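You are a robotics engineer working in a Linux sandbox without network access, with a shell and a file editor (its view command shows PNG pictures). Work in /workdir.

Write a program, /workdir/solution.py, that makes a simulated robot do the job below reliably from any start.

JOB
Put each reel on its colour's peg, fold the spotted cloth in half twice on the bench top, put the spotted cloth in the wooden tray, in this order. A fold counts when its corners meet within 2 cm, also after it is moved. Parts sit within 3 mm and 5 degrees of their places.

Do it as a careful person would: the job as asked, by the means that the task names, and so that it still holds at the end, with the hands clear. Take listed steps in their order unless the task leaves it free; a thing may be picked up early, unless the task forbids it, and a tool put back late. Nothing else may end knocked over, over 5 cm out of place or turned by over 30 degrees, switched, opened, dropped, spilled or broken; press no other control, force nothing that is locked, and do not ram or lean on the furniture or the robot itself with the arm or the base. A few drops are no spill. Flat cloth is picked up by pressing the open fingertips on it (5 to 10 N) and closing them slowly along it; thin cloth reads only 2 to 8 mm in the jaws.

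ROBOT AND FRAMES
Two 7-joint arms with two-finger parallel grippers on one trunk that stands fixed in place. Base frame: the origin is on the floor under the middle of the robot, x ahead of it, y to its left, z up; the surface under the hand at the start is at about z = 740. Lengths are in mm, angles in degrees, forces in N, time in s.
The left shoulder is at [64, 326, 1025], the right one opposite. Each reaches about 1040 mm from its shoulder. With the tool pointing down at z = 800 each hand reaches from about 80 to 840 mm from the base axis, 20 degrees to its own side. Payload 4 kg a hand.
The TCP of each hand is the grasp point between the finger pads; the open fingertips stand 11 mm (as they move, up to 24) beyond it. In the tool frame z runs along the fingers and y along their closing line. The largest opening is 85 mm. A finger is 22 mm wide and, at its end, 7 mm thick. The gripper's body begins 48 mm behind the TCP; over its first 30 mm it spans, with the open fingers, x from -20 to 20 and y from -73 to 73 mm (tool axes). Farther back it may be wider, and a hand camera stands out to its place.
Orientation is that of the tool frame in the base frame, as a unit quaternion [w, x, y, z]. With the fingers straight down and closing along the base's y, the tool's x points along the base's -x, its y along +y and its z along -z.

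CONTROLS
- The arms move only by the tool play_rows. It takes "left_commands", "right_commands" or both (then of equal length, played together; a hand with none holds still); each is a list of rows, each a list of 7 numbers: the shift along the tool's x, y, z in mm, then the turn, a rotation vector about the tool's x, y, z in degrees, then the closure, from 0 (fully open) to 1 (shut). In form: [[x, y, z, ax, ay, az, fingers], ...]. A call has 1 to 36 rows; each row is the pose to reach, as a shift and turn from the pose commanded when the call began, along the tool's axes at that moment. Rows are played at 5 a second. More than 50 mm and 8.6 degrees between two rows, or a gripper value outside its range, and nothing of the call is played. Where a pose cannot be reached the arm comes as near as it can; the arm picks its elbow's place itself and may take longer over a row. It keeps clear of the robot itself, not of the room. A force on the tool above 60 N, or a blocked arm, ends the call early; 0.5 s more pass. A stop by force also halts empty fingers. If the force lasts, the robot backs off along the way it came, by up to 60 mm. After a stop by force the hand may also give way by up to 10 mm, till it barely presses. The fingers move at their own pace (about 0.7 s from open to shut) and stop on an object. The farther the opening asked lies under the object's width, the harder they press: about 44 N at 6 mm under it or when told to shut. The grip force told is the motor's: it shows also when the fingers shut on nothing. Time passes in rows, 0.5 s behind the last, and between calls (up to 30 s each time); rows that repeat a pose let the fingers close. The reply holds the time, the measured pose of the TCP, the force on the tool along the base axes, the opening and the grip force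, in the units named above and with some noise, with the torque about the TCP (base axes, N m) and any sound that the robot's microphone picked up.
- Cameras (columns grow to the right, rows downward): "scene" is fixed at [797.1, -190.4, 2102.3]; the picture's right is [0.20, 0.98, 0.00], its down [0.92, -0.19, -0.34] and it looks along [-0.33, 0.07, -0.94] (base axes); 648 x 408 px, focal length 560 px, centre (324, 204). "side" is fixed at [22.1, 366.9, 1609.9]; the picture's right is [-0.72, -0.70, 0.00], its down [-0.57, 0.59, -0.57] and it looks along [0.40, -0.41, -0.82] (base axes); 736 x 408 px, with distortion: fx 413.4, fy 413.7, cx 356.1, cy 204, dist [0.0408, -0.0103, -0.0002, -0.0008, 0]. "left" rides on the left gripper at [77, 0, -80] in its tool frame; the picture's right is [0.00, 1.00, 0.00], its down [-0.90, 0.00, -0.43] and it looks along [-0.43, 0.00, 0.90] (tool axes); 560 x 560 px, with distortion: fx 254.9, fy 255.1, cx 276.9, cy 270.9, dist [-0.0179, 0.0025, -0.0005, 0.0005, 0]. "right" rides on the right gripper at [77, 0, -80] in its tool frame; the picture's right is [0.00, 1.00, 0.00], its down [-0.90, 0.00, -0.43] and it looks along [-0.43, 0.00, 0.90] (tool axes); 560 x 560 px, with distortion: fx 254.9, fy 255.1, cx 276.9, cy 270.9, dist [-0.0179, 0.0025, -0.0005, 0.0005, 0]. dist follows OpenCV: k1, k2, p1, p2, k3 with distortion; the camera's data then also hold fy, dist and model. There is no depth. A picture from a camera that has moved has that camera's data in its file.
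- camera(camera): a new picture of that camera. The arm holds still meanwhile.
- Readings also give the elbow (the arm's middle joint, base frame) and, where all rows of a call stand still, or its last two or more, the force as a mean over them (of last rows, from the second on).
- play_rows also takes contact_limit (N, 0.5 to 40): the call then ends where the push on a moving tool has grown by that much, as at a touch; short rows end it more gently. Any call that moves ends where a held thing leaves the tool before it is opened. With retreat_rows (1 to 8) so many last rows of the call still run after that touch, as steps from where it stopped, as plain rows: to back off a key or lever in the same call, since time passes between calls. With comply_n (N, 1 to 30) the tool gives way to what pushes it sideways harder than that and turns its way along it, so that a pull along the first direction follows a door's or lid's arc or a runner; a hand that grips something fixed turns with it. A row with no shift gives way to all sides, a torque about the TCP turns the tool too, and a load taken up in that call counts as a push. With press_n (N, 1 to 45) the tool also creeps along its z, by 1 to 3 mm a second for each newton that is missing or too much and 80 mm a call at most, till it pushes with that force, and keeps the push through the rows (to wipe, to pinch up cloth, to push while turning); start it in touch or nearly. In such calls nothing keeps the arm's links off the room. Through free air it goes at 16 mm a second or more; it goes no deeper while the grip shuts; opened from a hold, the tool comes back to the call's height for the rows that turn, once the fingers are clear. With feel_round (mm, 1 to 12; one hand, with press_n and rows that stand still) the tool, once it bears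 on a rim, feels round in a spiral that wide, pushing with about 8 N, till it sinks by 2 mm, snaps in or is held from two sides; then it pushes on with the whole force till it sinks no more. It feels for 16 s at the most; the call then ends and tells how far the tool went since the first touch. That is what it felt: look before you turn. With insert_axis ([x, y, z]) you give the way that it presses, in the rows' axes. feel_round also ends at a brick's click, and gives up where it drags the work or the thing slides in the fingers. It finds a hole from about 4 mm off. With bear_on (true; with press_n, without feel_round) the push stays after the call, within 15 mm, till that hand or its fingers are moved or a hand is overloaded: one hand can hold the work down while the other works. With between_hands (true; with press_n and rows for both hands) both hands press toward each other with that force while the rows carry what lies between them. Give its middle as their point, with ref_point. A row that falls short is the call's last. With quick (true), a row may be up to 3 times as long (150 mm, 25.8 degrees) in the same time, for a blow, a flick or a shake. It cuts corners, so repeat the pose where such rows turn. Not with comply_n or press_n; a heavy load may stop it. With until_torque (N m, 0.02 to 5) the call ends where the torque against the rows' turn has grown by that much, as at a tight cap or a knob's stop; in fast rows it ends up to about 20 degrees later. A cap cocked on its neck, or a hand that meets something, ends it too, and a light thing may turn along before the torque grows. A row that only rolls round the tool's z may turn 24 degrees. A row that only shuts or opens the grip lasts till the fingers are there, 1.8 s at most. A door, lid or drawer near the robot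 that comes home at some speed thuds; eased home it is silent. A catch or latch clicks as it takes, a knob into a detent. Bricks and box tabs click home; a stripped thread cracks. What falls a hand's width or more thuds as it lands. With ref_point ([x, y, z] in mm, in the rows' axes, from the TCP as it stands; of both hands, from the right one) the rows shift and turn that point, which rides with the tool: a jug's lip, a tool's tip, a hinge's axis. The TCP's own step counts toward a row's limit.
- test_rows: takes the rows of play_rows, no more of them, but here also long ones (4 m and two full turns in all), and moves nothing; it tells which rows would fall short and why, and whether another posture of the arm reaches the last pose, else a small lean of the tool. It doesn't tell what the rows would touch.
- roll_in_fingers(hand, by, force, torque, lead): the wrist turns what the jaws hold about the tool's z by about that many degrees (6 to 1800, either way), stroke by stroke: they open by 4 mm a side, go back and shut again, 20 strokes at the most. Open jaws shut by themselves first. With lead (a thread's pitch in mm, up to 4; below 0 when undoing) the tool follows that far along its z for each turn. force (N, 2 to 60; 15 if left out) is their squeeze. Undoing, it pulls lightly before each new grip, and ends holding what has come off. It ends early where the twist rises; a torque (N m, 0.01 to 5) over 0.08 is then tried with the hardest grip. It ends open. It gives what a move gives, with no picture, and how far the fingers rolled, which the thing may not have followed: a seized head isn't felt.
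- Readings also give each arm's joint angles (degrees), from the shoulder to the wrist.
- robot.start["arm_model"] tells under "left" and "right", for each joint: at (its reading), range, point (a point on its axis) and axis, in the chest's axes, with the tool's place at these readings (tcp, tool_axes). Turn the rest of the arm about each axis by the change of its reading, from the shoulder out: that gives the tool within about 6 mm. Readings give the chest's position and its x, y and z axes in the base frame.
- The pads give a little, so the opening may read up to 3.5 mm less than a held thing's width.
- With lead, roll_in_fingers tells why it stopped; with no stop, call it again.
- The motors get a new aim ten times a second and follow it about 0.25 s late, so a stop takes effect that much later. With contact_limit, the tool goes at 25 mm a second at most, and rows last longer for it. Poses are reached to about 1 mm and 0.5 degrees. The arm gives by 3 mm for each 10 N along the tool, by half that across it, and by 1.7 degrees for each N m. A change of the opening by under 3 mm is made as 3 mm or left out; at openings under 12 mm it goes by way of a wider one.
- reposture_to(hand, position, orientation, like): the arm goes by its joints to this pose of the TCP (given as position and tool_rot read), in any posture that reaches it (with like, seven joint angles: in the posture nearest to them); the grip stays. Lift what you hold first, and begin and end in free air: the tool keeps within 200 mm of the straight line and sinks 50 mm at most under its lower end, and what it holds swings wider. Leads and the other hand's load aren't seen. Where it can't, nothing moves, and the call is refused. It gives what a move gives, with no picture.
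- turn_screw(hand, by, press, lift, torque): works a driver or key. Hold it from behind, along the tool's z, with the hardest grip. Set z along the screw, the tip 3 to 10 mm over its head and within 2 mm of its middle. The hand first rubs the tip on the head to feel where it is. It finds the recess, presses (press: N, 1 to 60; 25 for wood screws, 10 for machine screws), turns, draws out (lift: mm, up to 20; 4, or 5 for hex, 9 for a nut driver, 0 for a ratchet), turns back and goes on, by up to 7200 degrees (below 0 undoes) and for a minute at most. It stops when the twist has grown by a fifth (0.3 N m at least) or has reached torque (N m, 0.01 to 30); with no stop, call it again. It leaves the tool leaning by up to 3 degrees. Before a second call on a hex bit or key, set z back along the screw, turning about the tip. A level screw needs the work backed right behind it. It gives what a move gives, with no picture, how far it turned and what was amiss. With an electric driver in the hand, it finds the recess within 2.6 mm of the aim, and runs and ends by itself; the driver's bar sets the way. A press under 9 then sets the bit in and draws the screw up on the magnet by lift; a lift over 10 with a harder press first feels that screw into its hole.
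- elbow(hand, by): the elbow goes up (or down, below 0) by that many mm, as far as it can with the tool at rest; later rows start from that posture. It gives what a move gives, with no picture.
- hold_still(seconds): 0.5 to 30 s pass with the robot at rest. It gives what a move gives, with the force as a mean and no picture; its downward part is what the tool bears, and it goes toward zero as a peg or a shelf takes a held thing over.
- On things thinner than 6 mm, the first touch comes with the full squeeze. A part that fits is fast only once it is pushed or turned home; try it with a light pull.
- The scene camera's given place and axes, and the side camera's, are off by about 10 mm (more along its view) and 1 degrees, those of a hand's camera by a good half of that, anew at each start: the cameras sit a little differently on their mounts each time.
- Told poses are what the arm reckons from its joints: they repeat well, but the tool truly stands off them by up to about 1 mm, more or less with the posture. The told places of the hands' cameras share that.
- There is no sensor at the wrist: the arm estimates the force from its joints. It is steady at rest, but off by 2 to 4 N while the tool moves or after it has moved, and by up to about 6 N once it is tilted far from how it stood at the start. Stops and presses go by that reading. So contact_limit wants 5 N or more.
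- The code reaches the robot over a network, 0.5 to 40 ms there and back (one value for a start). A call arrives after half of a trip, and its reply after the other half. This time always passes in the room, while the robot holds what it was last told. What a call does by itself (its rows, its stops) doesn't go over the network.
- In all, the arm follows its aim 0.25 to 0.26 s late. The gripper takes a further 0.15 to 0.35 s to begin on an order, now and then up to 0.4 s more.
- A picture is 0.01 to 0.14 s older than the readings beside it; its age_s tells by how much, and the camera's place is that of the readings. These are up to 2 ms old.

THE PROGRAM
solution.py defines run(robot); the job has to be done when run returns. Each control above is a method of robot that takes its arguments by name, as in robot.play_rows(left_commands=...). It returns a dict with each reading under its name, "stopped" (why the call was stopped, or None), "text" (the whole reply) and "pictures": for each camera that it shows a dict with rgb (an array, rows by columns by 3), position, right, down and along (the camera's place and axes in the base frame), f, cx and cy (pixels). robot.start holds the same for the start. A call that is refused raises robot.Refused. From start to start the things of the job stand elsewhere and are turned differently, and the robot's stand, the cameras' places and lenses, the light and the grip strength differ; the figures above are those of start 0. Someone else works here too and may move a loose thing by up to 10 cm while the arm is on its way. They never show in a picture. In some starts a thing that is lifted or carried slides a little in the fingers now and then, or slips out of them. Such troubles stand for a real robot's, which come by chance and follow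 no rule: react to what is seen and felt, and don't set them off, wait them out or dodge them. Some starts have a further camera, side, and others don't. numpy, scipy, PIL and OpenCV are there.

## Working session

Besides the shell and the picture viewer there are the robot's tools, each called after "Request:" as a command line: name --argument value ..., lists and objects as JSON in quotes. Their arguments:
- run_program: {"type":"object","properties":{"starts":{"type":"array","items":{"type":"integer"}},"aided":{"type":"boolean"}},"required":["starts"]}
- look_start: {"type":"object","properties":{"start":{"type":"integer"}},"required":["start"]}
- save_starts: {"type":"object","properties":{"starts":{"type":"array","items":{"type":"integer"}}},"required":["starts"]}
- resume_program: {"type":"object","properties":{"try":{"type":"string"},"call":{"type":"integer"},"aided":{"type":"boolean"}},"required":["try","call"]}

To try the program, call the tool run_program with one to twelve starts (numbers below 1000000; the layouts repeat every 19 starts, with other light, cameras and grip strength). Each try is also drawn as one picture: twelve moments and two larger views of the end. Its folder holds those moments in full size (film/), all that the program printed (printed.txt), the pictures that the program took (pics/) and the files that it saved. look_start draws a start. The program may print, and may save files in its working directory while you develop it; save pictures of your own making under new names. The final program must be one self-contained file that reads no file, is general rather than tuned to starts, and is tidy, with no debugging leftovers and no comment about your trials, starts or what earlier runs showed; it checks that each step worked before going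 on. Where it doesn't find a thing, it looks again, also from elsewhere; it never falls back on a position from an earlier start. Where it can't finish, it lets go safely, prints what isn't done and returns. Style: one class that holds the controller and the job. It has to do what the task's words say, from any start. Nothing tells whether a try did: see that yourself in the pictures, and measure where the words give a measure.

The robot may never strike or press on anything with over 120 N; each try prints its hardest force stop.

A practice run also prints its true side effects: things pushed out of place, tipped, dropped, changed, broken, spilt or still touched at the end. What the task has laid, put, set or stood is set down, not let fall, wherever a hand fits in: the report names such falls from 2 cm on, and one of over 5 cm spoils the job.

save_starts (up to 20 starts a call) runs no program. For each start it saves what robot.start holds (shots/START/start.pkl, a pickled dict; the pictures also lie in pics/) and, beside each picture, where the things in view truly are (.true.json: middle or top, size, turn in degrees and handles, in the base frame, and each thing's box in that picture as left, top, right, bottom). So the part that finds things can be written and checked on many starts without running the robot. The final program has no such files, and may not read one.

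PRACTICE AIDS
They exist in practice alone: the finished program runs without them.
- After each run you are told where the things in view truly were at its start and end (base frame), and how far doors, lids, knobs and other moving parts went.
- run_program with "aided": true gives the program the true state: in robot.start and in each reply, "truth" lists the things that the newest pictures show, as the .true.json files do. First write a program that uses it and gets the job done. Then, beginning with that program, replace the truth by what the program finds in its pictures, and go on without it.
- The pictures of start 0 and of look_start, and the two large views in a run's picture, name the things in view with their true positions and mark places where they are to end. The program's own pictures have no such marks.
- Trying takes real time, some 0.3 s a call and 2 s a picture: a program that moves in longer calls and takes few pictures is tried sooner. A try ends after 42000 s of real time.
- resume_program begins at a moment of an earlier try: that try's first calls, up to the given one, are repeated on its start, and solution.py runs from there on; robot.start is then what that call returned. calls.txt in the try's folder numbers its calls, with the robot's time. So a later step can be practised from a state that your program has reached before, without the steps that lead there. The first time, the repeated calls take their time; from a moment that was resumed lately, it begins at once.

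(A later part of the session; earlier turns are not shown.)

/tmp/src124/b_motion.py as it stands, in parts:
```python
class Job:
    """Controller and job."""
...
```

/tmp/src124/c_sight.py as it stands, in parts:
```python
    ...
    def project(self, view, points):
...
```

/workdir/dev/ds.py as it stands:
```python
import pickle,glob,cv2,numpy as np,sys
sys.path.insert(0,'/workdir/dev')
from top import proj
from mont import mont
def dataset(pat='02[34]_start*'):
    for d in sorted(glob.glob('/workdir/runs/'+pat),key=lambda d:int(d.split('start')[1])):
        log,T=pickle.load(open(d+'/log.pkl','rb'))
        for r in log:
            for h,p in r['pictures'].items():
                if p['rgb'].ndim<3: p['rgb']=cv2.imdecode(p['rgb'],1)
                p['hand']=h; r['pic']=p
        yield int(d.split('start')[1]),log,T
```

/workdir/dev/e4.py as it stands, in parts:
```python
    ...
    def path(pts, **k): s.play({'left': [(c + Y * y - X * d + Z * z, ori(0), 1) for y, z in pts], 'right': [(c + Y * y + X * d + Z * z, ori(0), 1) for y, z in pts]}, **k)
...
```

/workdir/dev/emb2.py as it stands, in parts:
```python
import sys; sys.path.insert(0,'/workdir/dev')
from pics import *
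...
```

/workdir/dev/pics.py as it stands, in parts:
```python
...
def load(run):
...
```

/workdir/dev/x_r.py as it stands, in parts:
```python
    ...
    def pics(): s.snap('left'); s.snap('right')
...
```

```bash
cd /workdir; cat src/g_cloth.py
```

```text
    # ------------------------------------------------------------------ handling the cloth

    def locate_tray(self):
        for offset in ((0, -600), (100, -500), (-60, -720), (250, -650)):
            middle = self.stand.place + [*offset, 0]
            self.tray = self.find_tray(self.look_down("right", middle, 400, (-90, -180)), middle)
            if self.tray:
                return
        raise self.Trouble("the tray is nowhere to be seen")

    def top_layer(self, views, z, half=330):
        """The spots in view, and the flat cloth laid so that its own spots cover them."""
        seen = max((self.find_spots(view, self.cloth_middle, half, z) for view in views), key=len)
        match = match_spots(self.cloth.spots, seen)
        if not match:
            raise self.Trouble("the cloth's spots are not recognised")
        return seen[match[3]], Cloth(*(carried(points, *match[:2]) for points in self.cloth))

    def leaning(self, hand, point, yaw):
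        """The pose with the shut fingertips at a point, leaning toward the shoulder as far as the reach asks.

        The left hand always leans to its own side, to keep its wrist clear of the right arm. The right hand leans
        back instead, since leaning to its side would roll the crease over.
        """
        least, sideways = (25, 28) if hand == "left" else (0, 0)
        poses = [tip_pose(point, yaw, max(lean - sideways, 0), -min(lean, sideways), 0) for lean in range(least, 60)]
        return next((p for p in poses if np.linalg.norm(self.stretch(hand, p)) < 700), poses[-1])

    def room_ahead(self, hand, target):
        """How far a pose has to move ahead so that the wrist just keeps clear of the shoulder."""
        x, y, z = self.stretch(hand, target)
        return np.sqrt(max(264.0 ** 2 - y * y - z * z, 0)) - x

    def touch_down(self, grips):
        self.go({hand: moved(grip, Z * 22) for hand, grip in grips.items()}, settle=1)
        self.go({hand: moved(grip, Z * 4) for hand, grip in grips.items()}, step=6)
        self.play({hand: self.here(hand) for hand in grips}, least=6, press_n=7)

    def approach(self, spots, grips, z):
        """Go above poses that go with these spots, and correct the poses by a close look."""
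        self.go({hand: [self.within_reach(hand, pose(at_height(grip, CARRY_Z + 15), *grip[3:6])),
                        moved(grip, Z * 60, FULL_OPENING)] for hand, grip in grips.items()}, settle=2)
        corrected = {}
        for hand, grip in grips.items():
            match = match_spots(spots, self.find_spots(self.snap(hand), grip, 150, z), least=6)
            place = carried(grip[:3], *match[:2]) if match else np.inf
            self.note("close", hand, place - grip[:3], match)
            if np.linalg.norm(place - grip[:3]) > 15:
                raise self.Trouble("the cloth is not where it was")
            corrected[hand] = pose(place, *grip[3:])
        return corrected

    def pinch(self, grips, drift=(0, 0, 0)):
        """Pinch the cloth up; the hands drift by so much while they shut."""
        self.touch_down(grips)
        self.play({hand: moved(self.here(hand), drift, 0) for hand in grips}, least=5, press_n=7)
        for _ in range(3):
            self.go({hand: moved(self.here(hand), Z * 2, 0) for hand in grips}, settle=3)
            if min(self.state[hand + "_grip_force"] for hand in grips) > 9:
                break
        self.check_hold(grips)

    def check_hold(self, hands):
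        self.note("hold", [self.width(hand) for hand in hands])
        if min(map(self.width, hands)) < 0.35:
            raise self.Trouble("the cloth is not in the fingers")

    def let_go(self, hand, opening, shift):
        """Open a little and draw the fingers off the crease."""
        self.go({hand: moved(self.aim[hand], opening=opening)}, settle=1)
        self.go({hand: moved(self.aim[hand], shift)}, step=11)
        self.go({hand: self.within_reach(hand, moved(self.aim[hand], Z * 80))})

    def set_down(self):
        """Lower whatever the hands hold, open them and take them up."""
        shut = [hand for hand in HANDS if self.aim[hand][6] < 30 and self.width(hand) > 0.35]
        if shut:
            drop = min(self.here(hand)[2] for hand in shut) - BENCH_Z - 45
            self.play({hand: moved(self.here(hand), -Z * max(drop, 0)) for hand in shut}, step=10, contact_limit=10)
            self.play({hand: moved(self.here(hand), opening=self.width(hand) + 20) for hand in shut}, settle=1)
        for hand in HANDS:
            here = self.here(hand)
            if here[2] < CARRY_Z or hand in shut:
                back = moved(here, -40 * attitude(*here[3:6])[:, 2])
                self.play({hand: [back, self.within_reach(hand, moved(back, Z * 80))]}, step=15)

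    # ------------------------------------------------------------------ the first fold

    def carry_ridge(self, way, half, **options):
        """Carry the cloth's middle line, held at both ends, through (middle, yaw) pairs."""
        self.go({hand: [self.leaning(hand, point - SIDE[hand] * half * heading(yaw), yaw) for point, yaw in way]
                 for hand in HANDS}, **options)
        self.note("ridge")
        self.check_hold(HANDS)

    def pinch_middle_line(self):
        spots, cloth = self.top_layer(self.look_down("right", self.cloth_middle, 330, (-110, -20)), CLOTH_Z)
        middle, ahead = at_height(cloth.corners.mean(0), BENCH_Z), unit(cloth.corners[3] - cloth.corners[0])
        self.cloth_middle = middle
        self.note("spread", np.ptp(spots @ across(ahead)))
        if np.ptp(spots @ across(ahead)) < 210:
            raise self.Trouble("the cloth does not lie open")
        middle = middle - RIDGE_ASIDE * across(ahead)
        ends = [edge_point(cloth.outline, middle, way) - RIDGE_INSET * way for way in (-ahead, ahead)]
        grips = {hand: tip_pose(end, bearing(ahead), opening=RIDGE_OPENING) for hand, end in zip(HANDS, ends)}
        self.pinch(self.approach(cloth.spots, grips, CLOTH_Z))

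    def fold_once(self):
        """Lift the cloth by the ends of its middle line and lay it down, the crease on the left.

        The left hand keeps hold of the crease's near end, whose place on the bench is given.
        """
        near, far = (at_height(self.here(hand), BENCH_Z) for hand in HANDS)
        middle, half, yaw = (near + far) / 2, np.linalg.norm(far - near) / 2, bearing(far - near)
        length, top = FIRST_LAY[0][-1], FIRST_LAY[1][0]
        end = np.array([max(self.stand.place[0] - 15, 490), self.board_edge() - 65, BENCH_Z])
        start = end - length * Y
        self.carry_ridge([(middle + Z * z, yaw) for z in (40, top)], half, step=18)
        self.carry_ridge([(middle + (start - middle) * t + Z * (top + 12 * min(1, 3 * t)), yaw * (1 - t))
                          for t in np.linspace(0.2, 1, 5)], half, step=25, settle=3)
        self.carry_ridge([(start + Y * d + Z * np.interp(d, *FIRST_LAY), 0) for d in np.linspace(0, length, 22)],
                         half, step=30)
        self.let_go("right", 16, Z * 32 + Y * 15)
        held = self.slide_strip(end - half * X)
        self.cloth_middle = held + [half, -PACKET_HALF[1], 0]
        _, top = self.top_layer(self.look_down("right", self.cloth_middle, 260, (-100,)), LAYER_Z[1], 220)
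        # The lower layer's corners lie where the top layer's would, mirrored in the crease.
        gaps = (top.corners[[0, 3], 1] + top.corners[[1, 2], 1]) - 2 * (held[1] + RIDGE_OPENING / 2)
        self.note("fold1", gaps)
        if np.abs(gaps).max() > WORST_GAP:
            raise self.Trouble("the corners of the first fold do not meet")
        return held

    def slide_strip(self, held):
        """Press on the strip and slide it ahead till the right arm has room at its near hem. Gives the held end."""
        needs = [self.room_ahead("right", clamp_pose(held + point - 8 * Y)) for point in CLAMP_WAY]
        shift = max(490 - held[0], *needs) * X
        self.touch_down({"right": corner_pose(held + STRIP_PRESS, 0, 12, 70)})
        self.go({"left": self.leaning("left", held + shift + 11 * Z, 0), "right": moved(self.here("right"), shift)},
                step=16)
        self.go({"right": moved(self.here("right"), Z * 60)}, step=20)
        self.check_hold(["left"])
        return held + shift

    # ------------------------------------------------------------------ the second fold

    def tent_corner(self, held):
        """Where the corners lie that end the raised hem."""
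        for shift in (0, 30, 60):
            view = self.look_from("right", pose(held + [20 + shift, -200, 130 + shift], -100, -22, 15))
            spots = self.find_spots(view, held + [40, -90, 0], 130, LAYER_Z[1])
            self.note("tent", view, held)
            if len(spots):
                outline = self.outline(view, spots, LAYER_Z[1], 65)
                corner = self.corner_of(outline, held + TENT_CORNER, np.array([X, Y]))
                if corner is not None and np.linalg.norm(corner - held - TENT_CORNER) < 35:
                    return at_height(corner, BENCH_Z)
        return held + TENT_CORNER

    def clamp_hem(self, held):
        """Raise the near hem by the held end of the crease, run a finger under it to the corners, and clamp both.

        Gives the clamp's place on the bench.
        """
        tent = [tip_pose(held + t * np.array([0, -5, TENT_HEIGHT]), 0, 0, -45 * t, 0) for t in (0.3, 0.6, 1)]
        self.go({"left": tent}, step=15, settle=3)
        self.check_hold(["left"])
        for attempts_left in (2, 1, 0):
            shift = self.tent_corner(held) - held - TENT_CORNER
            self.note("shift", held, shift)
            points = [held + point + shift * share for point, share in zip(CLAMP_WAY, (0.5, 0.5, 0.5, 1))]
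            way = [clamp_pose(point) for point in points]
            self.go({"right": way[:2]}, settle=2)
            self.go({"right": way[2]}, step=11, settle=1)
            self.go({"right": way[3]}, step=11, settle=1)
            self.go({"right": clamp_pose(points[3] + [2, -2, 3], opening=0)}, least=6, settle=4)
            self.note("clamped")
            if self.width("right") > TWO_LAYERS or not attempts_left:
                break
            self.go({"right": way[3]}, least=3, settle=2)
            self.go({"right": [clamp_pose(points[3] - 55 * X), moved(way[0], Z * 50)]}, step=11)
        self.check_hold(HANDS)
        return at_height(points[3], BENCH_Z)

    def hem_poses(self, point, slope, opening=0):
        """Both hands' poses that hold the hem along y, the clamp's tips at a point, the cloth sloping down ahead."""
        crease = point + HEM_SPAN * Y - HEM_BACK * attitude(0, 90 - slope)[:, 2]
        pitch, roll, skew = (np.interp(point[2] - BENCH_Z, (14, 70, 125), angles) for angles in HEM_ANGLES)
        return {"left": tip_pose(crease, 0, pitch, roll, opening),
                "right": tip_pose(point, -90, skew, 90 - slope, opening)}

    def hem_paths(self, origin, way):
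        poses = [self.hem_poses(origin + X * ahead + Z * height, slope) for ahead, height, slope in way]
        return {hand: np.array([pair[hand] for pair in poses]) for hand in HANDS}

    def carry_hem(self, origin, way, **options):
        self.go(self.hem_paths(origin, way), **options)
        self.check_hold(HANDS)

    def lift_hem(self, origin):
        """Lift the hem till the strip hangs. On the way the clamp leans as its wrist needs it to."""
        for lean in (-25, -35, -45, -12, 0, 15):
            paths = self.hem_paths(origin, HEM_LIFT)
            paths["right"][:-1, 4] += lean
            if self.can_reach(paths, 20, 7):
                break
        self.note("lean2", lean)
        self.go(paths, step=20)
        self.check_hold(HANDS)

    def fold_again(self, held):
        """Hang the strip from its near hem, lay its lower half down, and bring the hem back onto the other one."""
        self.lift_hem(self.clamp_hem(held))
        start = np.array([max(self.stand.place[0] - 110, 400), self.board_edge() - 230, BENCH_Z])
        start += X * max(0, self.room_ahead("right", self.hem_poses(start + [60, -10, 40], 52)["right"]))
        self.carry_hem(start, [(0, 292, 70)], step=25, settle=4)
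        self.note("hang", start)
        self.carry_hem(start, SECOND_DRAG, step=25, settle=2)
        self.cloth_middle = start + [130, 50, 0]
        _, lower = self.top_layer([self.snap("right")], LAYER_Z[1], 100)
        self.note("drag", start, lower)
        goal = at_height(lower.corners[3] + CORNER_GOAL, BENCH_Z) - CLAMPED_CORNER
        self.carry_hem(goal, SECOND_LAY[:2], step=18)
        self.carry_hem(goal, SECOND_LAY[2:], step=10, settle=2)
        self.cloth_middle = goal + [70, 45, 0]
        slope, opening, back, up = RELEASE
        self.go(self.hem_poses(goal + Z * 14, slope))
        self.go(self.hem_poses(goal + Z * 16, slope, opening), settle=1)
        self.go({"left": moved(self.aim["left"], -45 * attitude(*self.aim["left"][3:6])[:, 2]),
                 "right": moved(self.aim["right"], [-back, 0, up])}, step=10)
        self.go({hand: moved(self.aim[hand], [10, SIDE[hand] * 30, 100]) for hand in HANDS})
        self.park("left")
        gap = flat(self.look_at_packet().corner - lower.corners[3])
        self.note("gap", gap)
        if np.linalg.norm(gap) > WORST_GAP:
            raise self.Trouble("the corners of the second fold do not meet")

    # ------------------------------------------------------------------ into the tray

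    def look_at_packet(self):
        """Find the twice folded cloth by the spots of its top quarter."""
        spots, top = self.top_layer(self.look_down("right", self.cloth_middle, 240, (-90, -180)), LAYER_Z[2], 240)
        ahead = heading(bearing(top.corners[2] - top.corners[1]) + CREASE_SKEW)
        axes = np.array([ahead, across(ahead)])
        tip = at_height(top.corners.mean(0), BENCH_Z) - TIP_ROUNDING @ axes
        self.cloth_middle = tip - PACKET_HALF @ axes
        self.note("packet", spots, ahead)
        return Packet(spots, tip, ahead, top.corners[1])

    def slide_packet(self, packet, middle, inward):
        """Press on the packet, turn its crease to face inward and slide it to a place. Its layers move as one."""
        start = tip_pose(at_height(self.cloth_middle, middle[2] + 5), bearing(packet.ahead) - 90, opening=76)
        self.touch_down(self.approach(packet.spots, {"right": start}, LAYER_Z[2]))
        start = self.here("right")
        end = pose(at_height(middle, start[2]), bearing(inward) - 90, opening=76)
        stop = self.play({"right": [pose((start[:3] + end[:3]) / 2, *end[3:]), end]}, step=12, turn=5, press_n=7)
        self.go({"right": moved(self.here("right"), Z * 40)}, step=15)
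        self.cloth_middle = at_height(self.here("right"), BENCH_Z)
        if stop:
            raise self.Trouble(f"the cloth does not slide ({stop})")

    def tip_grip(self, tip, ahead):
        """The left hand's pose that pinches the packet's folded tip; it leans outward as far as the reach allows."""
        outward = unit(ahead + across(ahead))
        middle = tip + (TIP_OPENING / 2 - TIP_DEPTH) * outward + 3 * Z
        poses = [tip_pose(middle, bearing(outward) + 270, 0, roll, TIP_OPENING) for roll in range(-7, 1)]
        return next((p for p in poses if np.linalg.norm(self.stretch("left", p)) < 712), poses[-1])

    def packet_station(self, inward):
        """Where the packet is taken up: on the bench, in line with the tray, and in both hands' reach."""
        y = self.board_edge() - 125
        x = self.tray.place[0] + (y - self.tray.place[1]) * inward[0] / inward[1]
        least = np.array([max(self.bench_edge() + PACKET_HALF[1] - 5, 350), y + 25, BENCH_Z])
        tip = PACKET_HALF @ np.array([inward, across(inward)])
        for station in np.linspace([max(x, self.bench_edge() + 110, 350), y, BENCH_Z], least, 20):
            if np.linalg.norm(self.stretch("left", self.tip_grip(station + tip, inward))) < 695:
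                break
        return station

    def clamp_packet(self, packet):
        """Raise the packet by its folded tip, clamp all its layers at the last crease, and let the tip go."""
        spots, tip, ahead, _ = packet
        grip, outward = self.tip_grip(tip, ahead), unit(ahead + across(ahead))
        pinched = tip - TIP_DEPTH * outward
        self.park("right")
        self.pinch(self.approach(spots, {"left": grip}, LAYER_Z[2]), -outward * TIP_OPENING / 2)
        self.go({"left": tip_pose(pinched + TIP_HEIGHT * Z, grip[3], 18, 5, 0)}, step=12, settle=2)
        self.check_hold(["left"])
        self.locate_tray()
        nose, angles = tip - PACKET_HALF[1] * across(ahead) + 12 * Z, NOSE_ATTITUDE + [bearing(ahead), 0, 0]
        way = [clamp_pose(nose + out * ahead + up * Z, angles, NOSE_OPENING) for out, up in NOSE_WAY]
        self.go({"right": way[:2]}, settle=2)
        self.note("snap", ahead)
        self.go({"right": way[2]}, step=11, settle=1)
        self.note("snap", ahead)
        self.go({"right": clamp_pose(nose + NOSE_WAY[2][0] * ahead + 4 * Z, angles, 0)}, least=7, settle=4)
        self.note("nose", ahead)
        if FOUR_LAYERS[0] < self.width("right") < FOUR_LAYERS[1]:
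            self.go({"left": tip_pose(pinched + 48 * Z, grip[3], 18, 0, 0)}, step=10)
            self.let_go("left", 24, 40 * Z + 10 * outward)
            self.park("left")
            return
        self.go({"right": way[2]}, least=4, settle=2)
        self.go({"right": way[1::-1]}, step=15)
        self.go({"left": tip_pose(tip + 14 * Z, grip[3], 0, -15, 0)}, step=10)
        self.let_go("left", 24, 30 * Z + 20 * outward)
        raise self.Trouble("the clamp did not take the cloth's crease cleanly")

    def trail_packet(self):
        """Trail the packet behind the clamp, over the rim, into the tray."""
        inward = self.tray.turn.apply(-Y)
        goal = at_height(self.tray.place, BENCH_Z) + NOSE_IN_TRAY @ np.array([inward, across(inward)])
        point, axes = self.measured("right")
        start = at_height(point + FINGER_REACH[1][0] * axes[:, 2], BENCH_Z)
        length, yaw = (goal - start) @ inward, bearing(inward) - 90
        way = []
        for left in np.linspace(length - 20, 0, 20):
            aside = (start - goal + length * inward) * np.interp(left, (200, length), (0, 1))
            roll = np.interp(left, (0, 110), (NOSE_ROLL, NOSE_ATTITUDE[2]))
            way.append(tip_pose(goal - left * inward + aside + Z * np.interp(left, *OVER_RIM), yaw, 0, roll, 0))
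        for part in (way[:8], way[8:15], way[15:]):
            self.go({"right": part}, step=18)
            self.note("trail", inward)
            self.cloth_middle = at_height(self.here("right"), BENCH_Z) - PACKET_HALF[0] * inward
            self.check_hold(["right"])
        self.let_go("right", 22, 34 * Z + 26 * inward)

    def lay_in_tray(self):
        for _ in range(8):
            try:
                self.park("left")
                self.locate_tray()
                packet, inward = self.look_at_packet(), self.tray.turn.apply(-Y)
                offset = self.tray.turn.inv().apply(self.cloth_middle - self.tray.place)[:2]
                self.note("local", offset)
                if np.abs(offset).max() < 30:
                    return
                station = self.packet_station(inward)
                if np.abs(offset).max() < 90:
                    self.slide_packet(packet, at_height(self.tray.place + 6 * inward, TRAY_FLOOR_Z), inward)
                elif np.linalg.norm(station - self.cloth_middle) > 20 or packet.ahead @ inward < 0.99:
                    self.slide_packet(packet, station, inward)
                else:
                    self.clamp_packet(packet)
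                    self.trail_packet()
            except self.Trouble as trouble:
                print(f"Trying again: {trouble}.")
                self.set_down()
        raise self.Trouble("the cloth is not in the tray")
```

```bash
cd /workdir; cat > dev/stages.py <<'EOF'
import sys, pickle, numpy as np
from itertools import combinations
np.set_printoptions(precision=0, suppress=True, linewidth=200)
for run in sys.argv[1:]:
    L = pickle.load(open(f'/workdir/runs/{run}/log.pkl', 'rb')); last = None; print(run)
    for v in L['log'][-16:]:
        t = v['truth'].get('spotted cloth')
        if not t: continue
        C = np.array(t.get('own_corners')); g = max(np.linalg.norm(a - b) for a, b in combinations(C, 2))
        line = f"{t['centre']} G{g:.0f} {(C[[0,2,3]]-C[1]).astype(int).tolist()}"
        if line != last: print(' ', v['clock'], v['hand'], line)
        last = line
EOF
python3 dev/stages.py 127_start178 127_start156 127_start195; tail -42 runs/127_start178/calls.txt | tr '\n' ';'; ls runs/127_start178/pics | grep png | tail -14 | tr '\n' ' '
```

```text
127_start178
  410.6 right [535.0, -116.0, 745.0] G14 [[-13, -3, -3], [-8, -9, -6], [-8, -3, -4]]
  439.0 right [440.0, -54.0, 745.0] G14 [[-4, 13, -3], [-10, 8, -6], [-3, 8, -4]]
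  486.0 right [447.0, -60.0, 752.0] G14 [[-3, 13, -3], [-9, 9, -6], [-3, 10, -4]]
  498.0 right [448.0, -62.0, 752.0] G17 [[-4, 14, -2], [-9, 13, -6], [-2, 14, -4]]
  528.6 right [458.0, -441.0, 749.0] G22 [[-3, 15, -2], [-9, 19, -6], [-2, 19, -3]]
127_start156
  464.3 right [558.0, -167.0, 745.0] G13 [[-11, -4, -4], [-9, -2, -6], [-12, 3, -4]]
  509.4 right [353.0, -101.0, 744.0] G13 [[-4, 12, -4], [-2, 9, -6], [3, 12, -5]]
  544.6 right [364.0, -113.0, 754.0] G14 [[-2, 12, -4], [-1, 10, -6], [5, 13, -4]]
  556.8 right [364.0, -121.0, 754.0] G14 [[-3, 12, -4], [-1, 6, -6], [5, 12, -5]]
  587.3 right [346.0, -512.0, 750.0] G17 [[-7, 15, -4], [-7, 7, -6], [-2, 12, -5]]
127_start195
  416.1 right [561.0, -164.0, 744.0] G12 [[-11, -3, -3], [-7, 2, -6], [-7, 4, -4]]
  462.9 right [350.0, -110.0, 744.0] G13 [[-2, 12, -3], [3, 6, -6], [5, 6, -4]]
  495.5 right [360.0, -121.0, 756.0] G12 [[-1, 12, -3], [4, 6, -6], [6, 5, -4]]
  507.6 right [362.0, -125.0, 755.0] G12 [[-2, 12, -2], [3, 5, -5], [5, 5, -3]]
  537.9 right [333.0, -537.0, 749.0] G14 [[-2, 14, -3], [2, 4, -6], [4, 5, -5]]
342 481.0 s play_rows;343 482.3 s play_rows;344 484.4 s play_rows;345 484.5 s test_rows;346 486.0 s play_rows;347 486.0 s camera;348 486.1 s test_rows;349 489.6 s play_rows;350 489.6 s camera;351 493.2 s play_rows;352 495.3 s play_rows;353 498.0 s play_rows;354 498.0 s camera;355 498.9 s play_rows;356 500.0 s play_rows;357 501.4 s play_rows;358 502.7 s play_rows;359 504.1 s play_rows;360 504.1 s test_rows;361 509.1 s play_rows;362 513.2 s play_rows;363 516.5 s play_rows;364 519.0 s play_rows;365 520.4 s play_rows;366 521.9 s play_rows;367 523.0 s play_rows;368 523.7 s play_rows;369 523.7 s test_rows;370 526.5 s play_rows;371 526.5 s test_rows;372 528.6 s play_rows;373 528.6 s camera;374 528.7 s test_rows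;375 532.2 s play_rows;376 532.2 s camera;377 532.5 s test_rows;378 534.4 s play_rows;379 534.5 s camera;380 534.5 s test_rows;381 538.0 s play_rows;382 538.0 s camera;383 538.1 s camera;345_right.png 359_right.png 367_right.png 370_right.png 373_right.png 378_left.png 390_right.png 393_right.png 397_right.png 417_right.png 421_right.png 424_right.png 427_right.png 428_scene.png 
```

```bash
cd /workdir; cat > dev/stages2.py <<'EOF'
import sys, pickle, re, glob, os, numpy as np
from itertools import combinations
np.set_printoptions(precision=0, suppress=True, linewidth=200)
G = lambda C: max(np.linalg.norm(a - b) for a, b in combinations(C, 2))
for run in sorted(glob.glob('/workdir/runs/1[0-2]*')):
    if not os.path.exists(run + '/log.pkl'): continue
    txt = open(run + '/printed.txt').read(); m = re.findall(r'N (\d\.\d) (\d\.\d)', txt)
    if not m or 'Done' not in txt: continue
    L = pickle.load(open(run + '/log.pkl', 'rb'))
    log = [(v['clock'], v['hand'], np.array(v['truth']['spotted cloth']['own_corners'])) for v in L['log'] if 'spotted cloth' in v['truth']]
    k = max(i for i, v in enumerate(log) if v[1] == 'left')
    rel = lambda C: (C[[0, 2, 3]] - C[1])[:, :2]
    a, b, c = log[k][2], [v[2] for v in log[k:] if v[2][1][1] > -300][-1], log[-1][2]
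    print(os.path.basename(run), m[-1], f'G {G(a):.0f} {G(b):.0f} {G(c):.0f}', 'y0', rel(a)[:, 1], 'dy1', (rel(b) - rel(a))[:, 1], 'dy', (rel(c) - rel(a))[:, 1], 'dx', (rel(c) - rel(a))[:, 0])
EOF
python3 dev/stages2.py
```

```text
127_start156 ('2.9', '4.0') G 13 14 17 y0 [12.  9. 12.] dy1 [ 0. -3.  0.] dy [ 3. -2.  0.] dx [-3. -5. -5.]
127_start168 ('3.2', '3.6') G 13 14 15 y0 [12. 11.  9.] dy1 [1. 0. 1.] dy [ 1. -2. -1.] dx [ 0. -5. -4.]
127_start178 ('2.2', '4.1') G 14 17 22 y0 [13.  8.  8.] dy1 [1. 5. 6.] dy [ 2. 11. 11.] dx [1. 1. 1.]
127_start185 ('2.9', '3.2') G 12 11 13 y0 [10.  9. 10.] dy1 [ 0. -2. -2.] dy [ 3.  0. -1.] dx [4. 3. 4.]
127_start188 ('2.9', '3.2') G 12 12 12 y0 [11.  8.  8.] dy1 [ 0. -1.  0.] dy [-1. -5. -4.] dx [-1. -1. -2.]
127_start190 ('2.9', '3.2') G 13 12 14 y0 [12.  7.  7.] dy1 [ 0. -1.  0.] dy [2. 1. 0.] dx [3. 3. 3.]
127_start191 ('2.8', '3.5') G 13 13 13 y0 [12.  9.  8.] dy1 [ 0. -1.  0.] dy [ 0. -4. -2.] dx [1. 2. 2.]
127_start193 ('2.4', '3.6') G 11 10 12 y0 [9. 4. 7.] dy1 [-1. -1. -1.] dy [2. 1. 0.] dx [2. 4. 4.]
127_start195 ('2.3', '3.5') G 13 12 14 y0 [12.  6.  6.] dy1 [ 0. -1. -1.] dy [ 2. -2. -1.] dx [ 0. -1. -1.]
127_start199 ('3.2', '3.6') G 13 12 14 y0 [11.  8.  9.] dy1 [ 0. -1. -1.] dy [ 1. -1. -1.] dx [0. 0. 2.]
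127_start200 ('2.9', '3.9') G 14 14 13 y0 [13. 13. 12.] dy1 [-1. -1. -2.] dy [ 0. -1. -2.] dx [1. 2. 2.]
127_start204 ('2.9', '5.1') G 12 13 13 y0 [11.  9. 10.] dy1 [ 1. -1.  0.] dy [ 1. -2. -2.] dx [0. 0. 1.]
```

```bash
cd /workdir; python3 - <<'EOF'
import pickle, cv2, numpy as np
ims=[]
for run in ('127_start178','127_start185','127_start195'):
    L=pickle.load(open(f'runs/{run}/log.pkl','rb'))['log']
    k=max(i for i,v in enumerate(L) if v['hand']=='left')
    row=[cv2.resize(cv2.imdecode(L[i]['rgb'],1)[:,:,::-1],(400,400)) for i in (k,k+1,k+3,k+5)]
    ims.append(np.hstack(row))
cv2.imwrite('view/a.png',np.vstack(ims))
EOF
```

```text
(no output)
```

View /workdir/view/a.png

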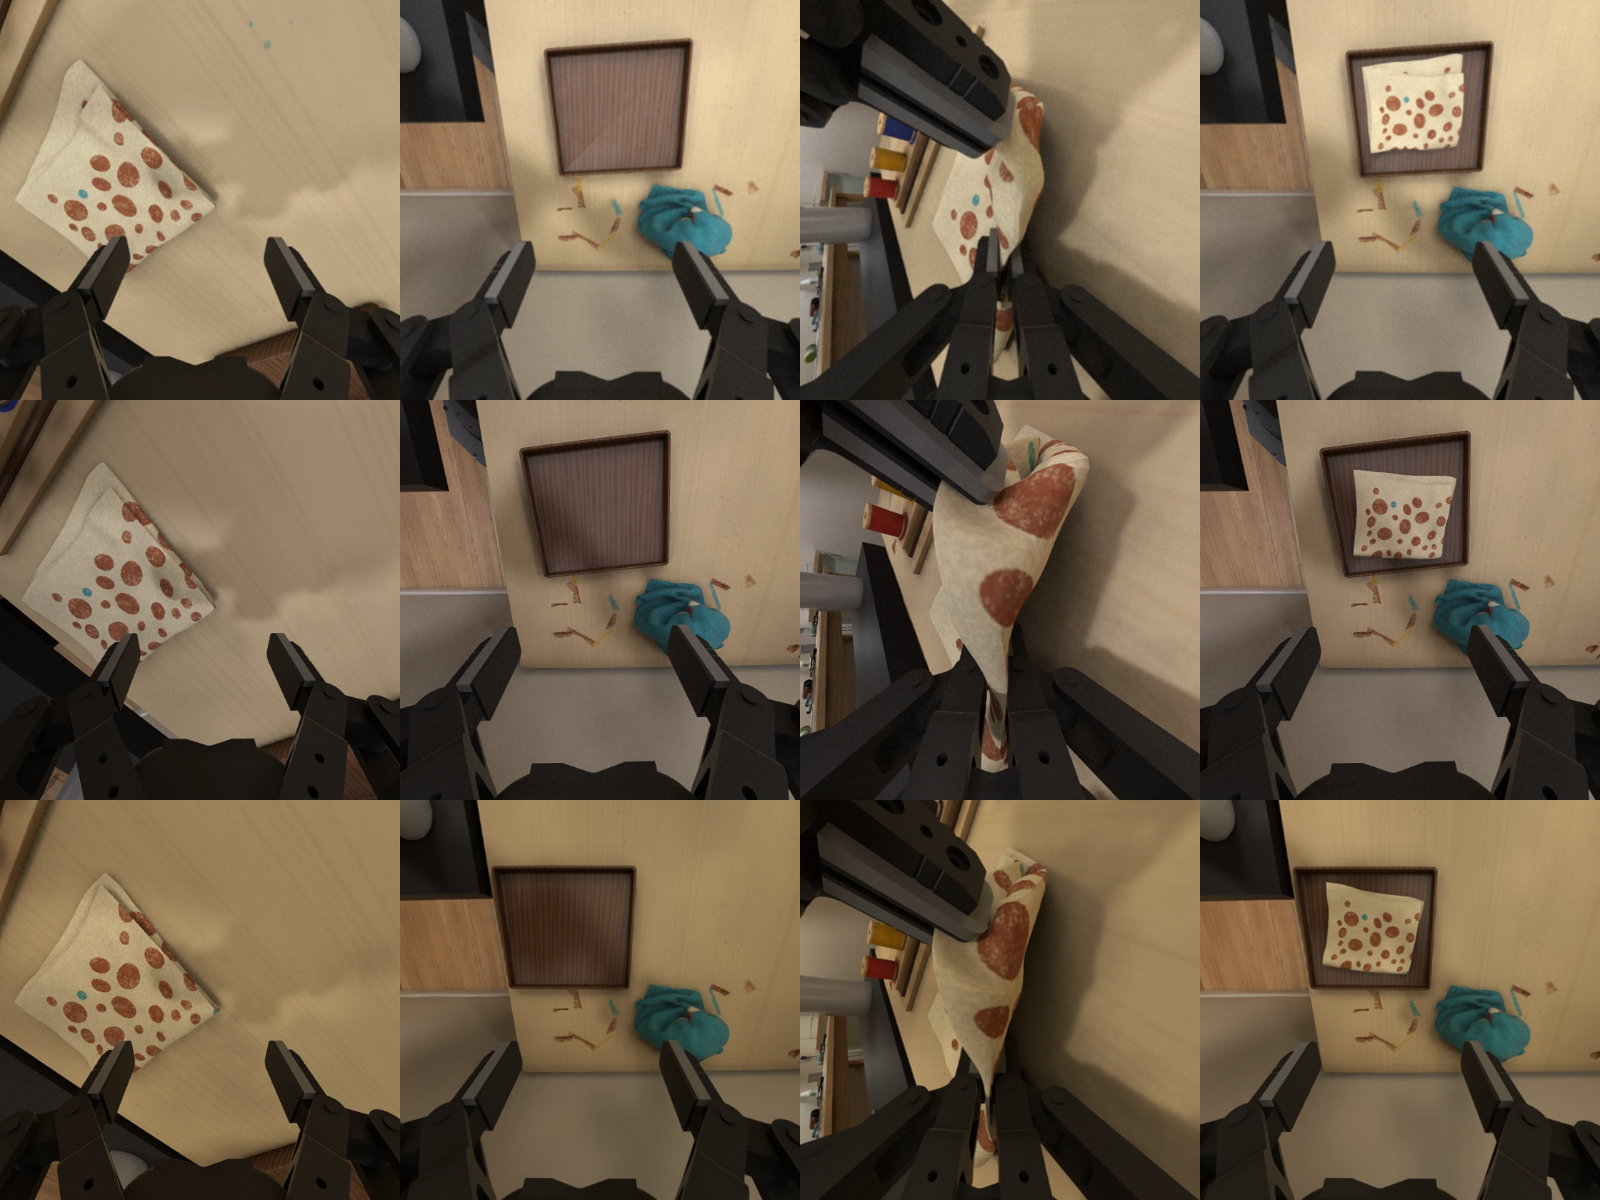

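```bash
cd /workdir; cat > dev/packets.py <<'EOF'
import pickle, cv2, numpy as np, glob, sys, os
sys.path.insert(0,'/workdir/dev')
exec(open('/workdir/dev/pics.py').read())
s = Job.__new__(Job)
ims=[]
for run in sorted(glob.glob(f'/workdir/runs/{sys.argv[1]}_*')):
    L=pickle.load(open(f'{run}/log.pkl','rb')); s.mount=L['mount']; L=L['log']
    k=max(i for i,v in enumerate(L) if v['hand']=='left')
    pair=[]
    for v in (L[k-1], L[-1]):
        v=dict(v,rgb=cv2.imdecode(v['rgb'],1)); c=np.array(v['truth']['spotted cloth']['centre'],float)
        g=np.arange(-115,115,1.0); P=np.stack(np.meshgrid(g,-g),-1); P=np.dstack([P,np.zeros(P.shape[:2])])+c
        px=s.project(v,P.reshape(-1,3)).reshape(*P.shape[:2],2).astype(np.float32)
        im=cv2.remap(v['rgb'],px[...,0],px[...,1],cv2.INTER_LINEAR)[:,:,::-1].copy()
        im=np.clip(im*(215/np.percentile(im,95)),0,255).astype(np.uint8)
        cv2.line(im,(200,5),(200,25),(255,0,0),2); cv2.putText(im,os.path.basename(run)[9:],(3,222),0,0.5,(255,0,0),1)
        pair.append(im)
    ims.append(np.hstack(pair))
while len(ims)%3: ims.append(ims[0]*0)
cv2.imwrite('/workdir/view/a.png',np.vstack([np.hstack(ims[i:i+3]) for i in range(0,len(ims),3)]))
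EOF
head -20 dev/pics.py; python3 dev/packets.py 127
```

```text
from off import *
import json, os
CAM=np.array([[0,1,0],[-0.9026,0,-0.4305],[-0.4305,0,0.9026]])
def load(run):
    s=job(); V={}
    for f in sorted(glob.glob(f'/workdir/runs/{run}/pics/*.json')):
        n,h=os.path.basename(f)[:-5].split('_')[:2]
        if h not in HANDS or int(n)==0: continue
        v=json.load(open(f)); v={k:np.array(a) if isinstance(a,list) else a for k,a in v.items()}
        v['rgb']=cv2.imread(f[:-5]+'.png')[:,:,::-1].copy(); v['hand']=h
        R=np.array([v['right'],v['down'],v['along']]).T@CAM; tcp=v['position']-R@CAMERA_IN_TOOL
        v['tcp']=(tcp,R); v['valid']=s.clear_of_fingers(v,tcp,R,85); V[int(n)]=v
    return s,V
def study(s,V,middle,first=15):
    views=list(V.values())[:first]; s.cloth_middle=np.array([*middle,CLOTH_Z])
    for v in views: v['spots']=s.find_spots(v,s.cloth_middle,330)
    ok=s.calibrate(views); s.cloth=ok and s.learn_cloth(views); return ok
```

View /workdir/view/a.png

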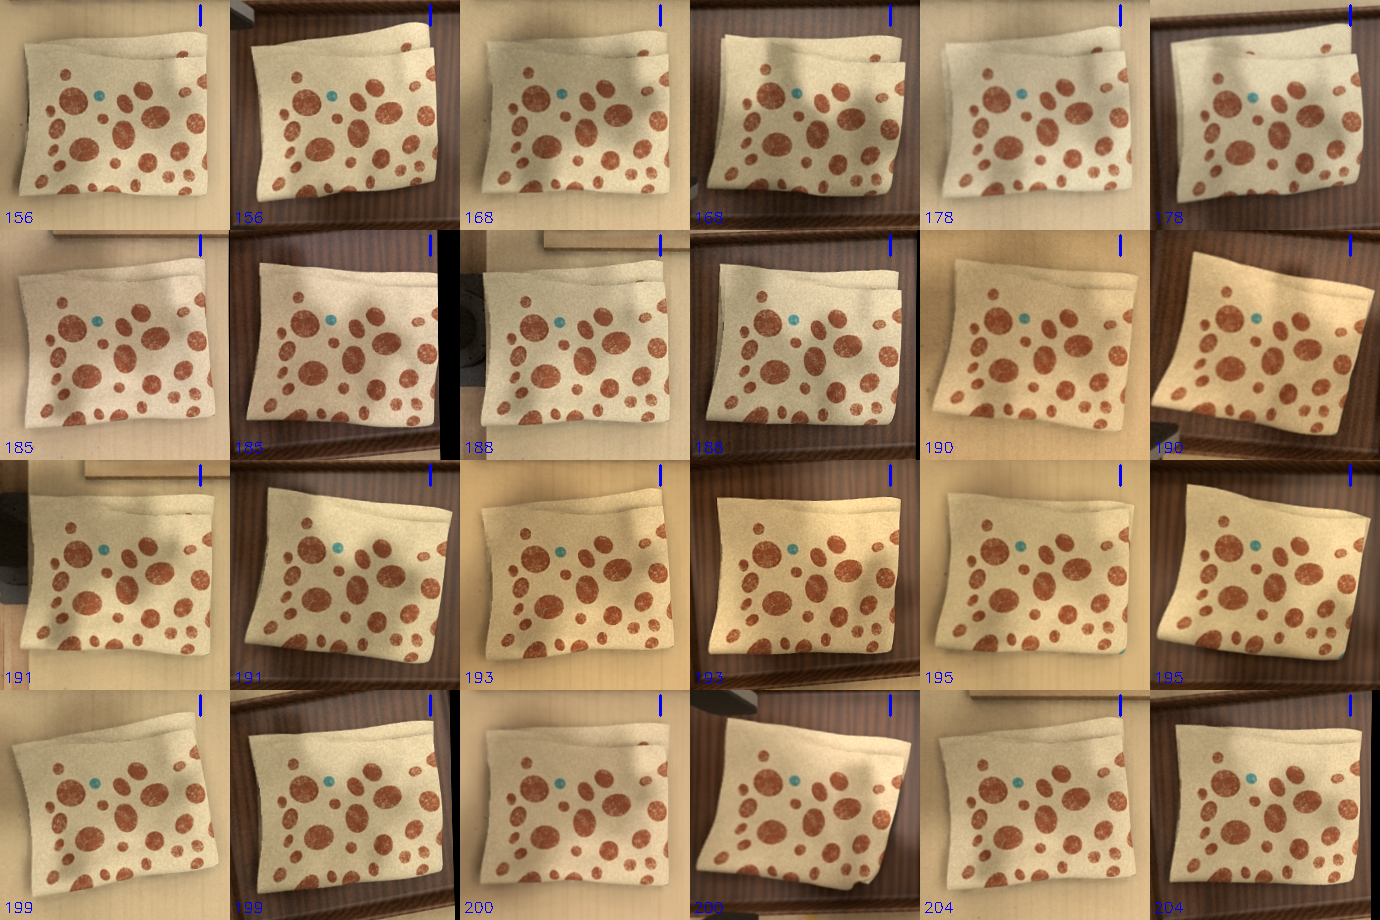

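```bash
cd /workdir; cat dev/off.py; grep -n "def outline" -A24 src/*.py; grep -n "def find_spots" -A26 src/*.py; grep -n "def match_spots" -A32 src/a_tools.py; grep -n "def corner_of" -A22 src/*.py
```

```text
import sys,glob,time; sys.path.insert(0,'/workdir/dev')
from ds import *
exec(''.join(open(f).read() for f in sorted(glob.glob('/workdir/src/*.py'))))
np.set_printoptions(precision=1, suppress=True, linewidth=170)
def job():
    s=Job.__new__(Job); s.mount={h:np.zeros(6) for h in HANDS}; return s
def view_of(r):
    v=dict(r['pic']); h=v['hand']; w,x,y,z=r['state'][h+'_tool_rot']
    v['tcp']=np.array(r['state'][h+'_position']); v['tool']=Rotation.from_quat([x,y,z,w]).as_matrix()
    v['valid']=job().clear_of_fingers(v,v['tcp'],v['tool'],r['state'][h+'_width']); return v
def logs(pat):
    for d in sorted(glob.glob('/workdir/runs/'+pat),key=lambda d:(d.split('/')[-1][:3],int(d.split('start')[1]))):
        try: L=pickle.load(open(d+'/log.pkl','rb'))
        except FileNotFoundError: continue
        s=job(); s.mount=L['mount']
        if L['cloth']: s.cloth=Cloth(*L['cloth']); s.cloth_middle=s.cloth.corners.mean(0)
        for v in L['log']:
            v['rgb']=cv2.imdecode(v['rgb'],1); v['valid']=s.clear_of_fingers(v,*v['tcp'],v['width'])
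        yield int(d.split('start')[1]),s,L['log']
def draw(s,v,P,im=None,col=(255,0,0),r=1):
    im=v['rgb'][:,:,::-1].copy() if im is None else im
    for p in s.project(v,np.atleast_2d(P)): cv2.circle(im,tuple(p.round().astype(int).tolist()),r,col,-1)
    return im
src/c_sight.py:123:    def outline(self, view, spots, z=CLOTH_Z, margin=45):
src/c_sight.py-124-        """The points of the cloth's outline around some of its spots, as far as it is in view."""
src/c_sight.py-125-        points, rgb, valid = self.plan(view, spots[:, :2].mean(0), 320, z)
src/c_sight.py-126-        tint = blueness(rgb)
src/c_sight.py-127-        hull = cv2.convexHull((spots[:, 1::-1] - points[0, 0, 1::-1]).round().astype(np.int32))
src/c_sight.py-128-        core = cv2.fillConvexPoly(np.zeros(tint.shape, np.uint8), hull, 1) > 0
src/c_sight.py-129-        away = ndimage.distance_transform_edt(~core)
src/c_sight.py-130-        near = away < margin
src/c_sight.py-131-        tint -= np.percentile(tint[core & valid], 65)
src/c_sight.py-132-        plain = ndimage.binary_erosion(valid & (tint > -0.24) & (tint < 0.16), iterations=4)
src/c_sight.py-133-        cloth = local_level(tint, plain & (away < 6), 25)
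src/c_sight.py-134-        wood = local_level(tint, plain & (away > margin - 5) & (away < margin + 25), 35)
src/c_sight.py-135-        mask = (tint > (cloth + np.minimum(wood, cloth - 0.05)) / 2) & (tint < 0.3) & near | core
src/c_sight.py-136-        mask = ndimage.binary_opening(ndimage.binary_fill_holes(mask | ~valid & near), iterations=2)
src/c_sight.py-137-        contours, _ = cv2.findContours(mask.astype(np.uint8), cv2.RETR_EXTERNAL, cv2.CHAIN_APPROX_NONE)
src/c_sight.py-138-        columns, rows = max(contours, key=cv2.contourArea)[:, 0].T
src/c_sight.py-139-        clear = ndimage.binary_erosion(valid & near, iterations=4)[rows, columns]
src/c_sight.py-140-        return points[rows[clear], columns[clear]]
src/c_sight.py-141-
src/c_sight.py-142-    def corner_of(self, outline, near, directions):
src/c_sight.py-143-        """Where the two edges meet that leave a corner in about these directions; None if they aren't seen."""
src/c_sight.py-144-        inward = unit(directions.sum(0))
src/c_sight.py-145-        outline = outline[np.linalg.norm(outline - near, axis=1) < 70]
src/c_sight.py-146-        if len(outline) < 40:
src/c_sight.py-147-            return None
src/c_sight.py:97:    def find_spots(self, view, middle, half, z=CLOTH_Z):
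src/c_sight.py-98-        """The cloth's spots as x, y and radius; the radius of a brown one is negative."""
src/c_sight.py-99-        points, rgb, valid = self.plan(view, middle, half, z)
src/c_sight.py-100-        if valid.sum() < 1000:
src/c_sight.py-101-            return np.zeros((0, 3))
src/c_sight.py-102-        tint = blueness(rgb)
src/c_sight.py-103-        light = rgb.sum(2)
src/c_sight.py-104-        ground = valid & (light > np.percentile(light[valid], 50))
src/c_sight.py-105-        tint -= np.percentile(tint[ground], 75)
src/c_sight.py-106-        spots = []
src/c_sight.py-107-        for sign, limit in ((-1, 0.3), (1, 0.35)):
src/c_sight.py-108-            labels, _ = ndimage.label((sign * tint > limit) | ~valid)
src/c_sight.py-109-            for index, box in enumerate(ndimage.find_objects(labels), 1):
src/c_sight.py-110-                blob = labels[box] == index
src/c_sight.py-111-                if 30 < blob.sum() < 1100 and valid[box][blob].all():
src/c_sight.py-112-                    places = points[box][blob][:, :2]
src/c_sight.py-113-                    short, long = np.sqrt(np.linalg.eigvalsh(np.cov(places.T)))
src/c_sight.py-114-                    if long < 2.2 * short and 4 * np.pi * short * long < 1.15 * blob.sum():
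src/c_sight.py-115-                        spots.append([*places.mean(0), sign * np.sqrt(blob.sum() / np.pi)])
src/c_sight.py-116-        if len(spots) < 4:
src/c_sight.py-117-            return np.zeros((0, 3))
src/c_sight.py-118-        spots = np.array(spots)
src/c_sight.py-119-        tree = cKDTree(spots[:, :2])
src/c_sight.py-120-        _, groups = connected_components(tree.sparse_distance_matrix(tree, 48.0))
src/c_sight.py-121-        return spots[groups == np.bincount(groups).argmax()]
src/c_sight.py-122-
src/c_sight.py-123-    def outline(self, view, spots, z=CLOTH_Z, margin=45):
46:def match_spots(known, seen, least=8):
47-    """Lay known spots (x, y, signed radius) on seen ones.
48-
49-    Gives the turn and the shift as complex numbers and the paired indices, or None.
50-    """
51-    if min(len(known), len(seen)) < least:
52-        return None
53-    a, b = (s[:, 0] + 1j * s[:, 1] for s in (known, seen))
54-    alike = np.abs(known[:, 2, None] - seen[:, 2]) < 0.8 + 0.15 * np.abs(seen[:, 2])
55-    guesses = []
56-    for m, n in combinations(np.argsort(-np.abs(seen[:, 2]))[:9], 2):
57-        first, second = np.meshgrid(a[alike[:, m]], a[alike[:, n]])
58-        fits = np.abs(np.abs(second - first) / abs(b[n] - b[m]) - 1) < 0.15
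59-        turns = (b[n] - b[m]) / (second - first)[fits]
60-        guesses.extend(zip(turns, b[m] - turns * first[fits]))
61-    if not guesses:
62-        return None
63-    turns, shifts = np.array(guesses).T
64-    places = (b - shifts[:, None]) / turns[:, None]
65-    gaps, nearest = cKDTree(known[:, :2]).query(np.stack([places.real, places.imag], axis=-1))
66-    turn, shift = guesses[np.argmax(np.sum(alike[nearest, np.arange(len(b))] * np.exp(-(gaps / 4) ** 2), axis=1))]
67-    for limit in (6, 5, 4, 4):
68-        gaps = np.where(alike, np.abs((turn * a + shift)[:, None] - b), np.inf)
69-        i = np.flatnonzero(gaps.min(1) < limit)
70-        j = gaps.argmin(1)[i]
71-        if len(i) < least:
72-            return None
73-        turn = np.vdot(a[i] - a[i].mean(), b[j] - b[j].mean()) / np.sum(np.abs(a[i] - a[i].mean()) ** 2)
74-        shift = b[j].mean() - turn * a[i].mean()
75-    turn /= abs(turn)
76-    return turn, b[j].mean() - turn * a[i].mean(), i, j
77-
78-
src/c_sight.py:142:    def corner_of(self, outline, near, directions):
src/c_sight.py-143-        """Where the two edges meet that leave a corner in about these directions; None if they aren't seen."""
src/c_sight.py-144-        inward = unit(directions.sum(0))
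src/c_sight.py-145-        outline = outline[np.linalg.norm(outline - near, axis=1) < 70]
src/c_sight.py-146-        if len(outline) < 40:
src/c_sight.py-147-            return None
src/c_sight.py-148-        tip = outline[np.argmin(outline @ inward)]
src/c_sight.py-149-        distance = np.linalg.norm(outline - tip, axis=1)
src/c_sight.py-150-        side = np.argmax((outline - tip) @ directions.T, axis=1)
src/c_sight.py-151-        edges = [outline[(distance > 4) & (distance < 28) & (side == k)] for k in range(2)]
src/c_sight.py-152-        if min(map(len, edges)) < 15:
src/c_sight.py-153-            return None
src/c_sight.py-154-        origins, lines = map(np.array, zip(*map(fitted_line, edges)))
src/c_sight.py-155-        if np.abs(np.sum(lines * directions, axis=1)).min() < 0.85:
src/c_sight.py-156-            return None
src/c_sight.py-157-        return meeting_point(origins, lines)[0] - 0.7 * inward
src/c_sight.py-158-
src/c_sight.py-159-    def corner_from(self, views, outlines, near, directions):
src/c_sight.py-160-        """A corner of the cloth in space, where the views' lines of sight to it meet; NaN if they don't."""
src/c_sight.py-161-        seen = [self.corner_of(outline, near, directions) for outline in outlines]
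src/c_sight.py-162-        found = np.array([(self.lens(view)[0], point) for view, point in zip(views, seen) if point is not None])
src/c_sight.py-163-        while len(found) >= 3:
src/c_sight.py-164-            corner, misses = meeting_point(found[:, 0], unit(found[:, 1] - found[:, 0]))
```

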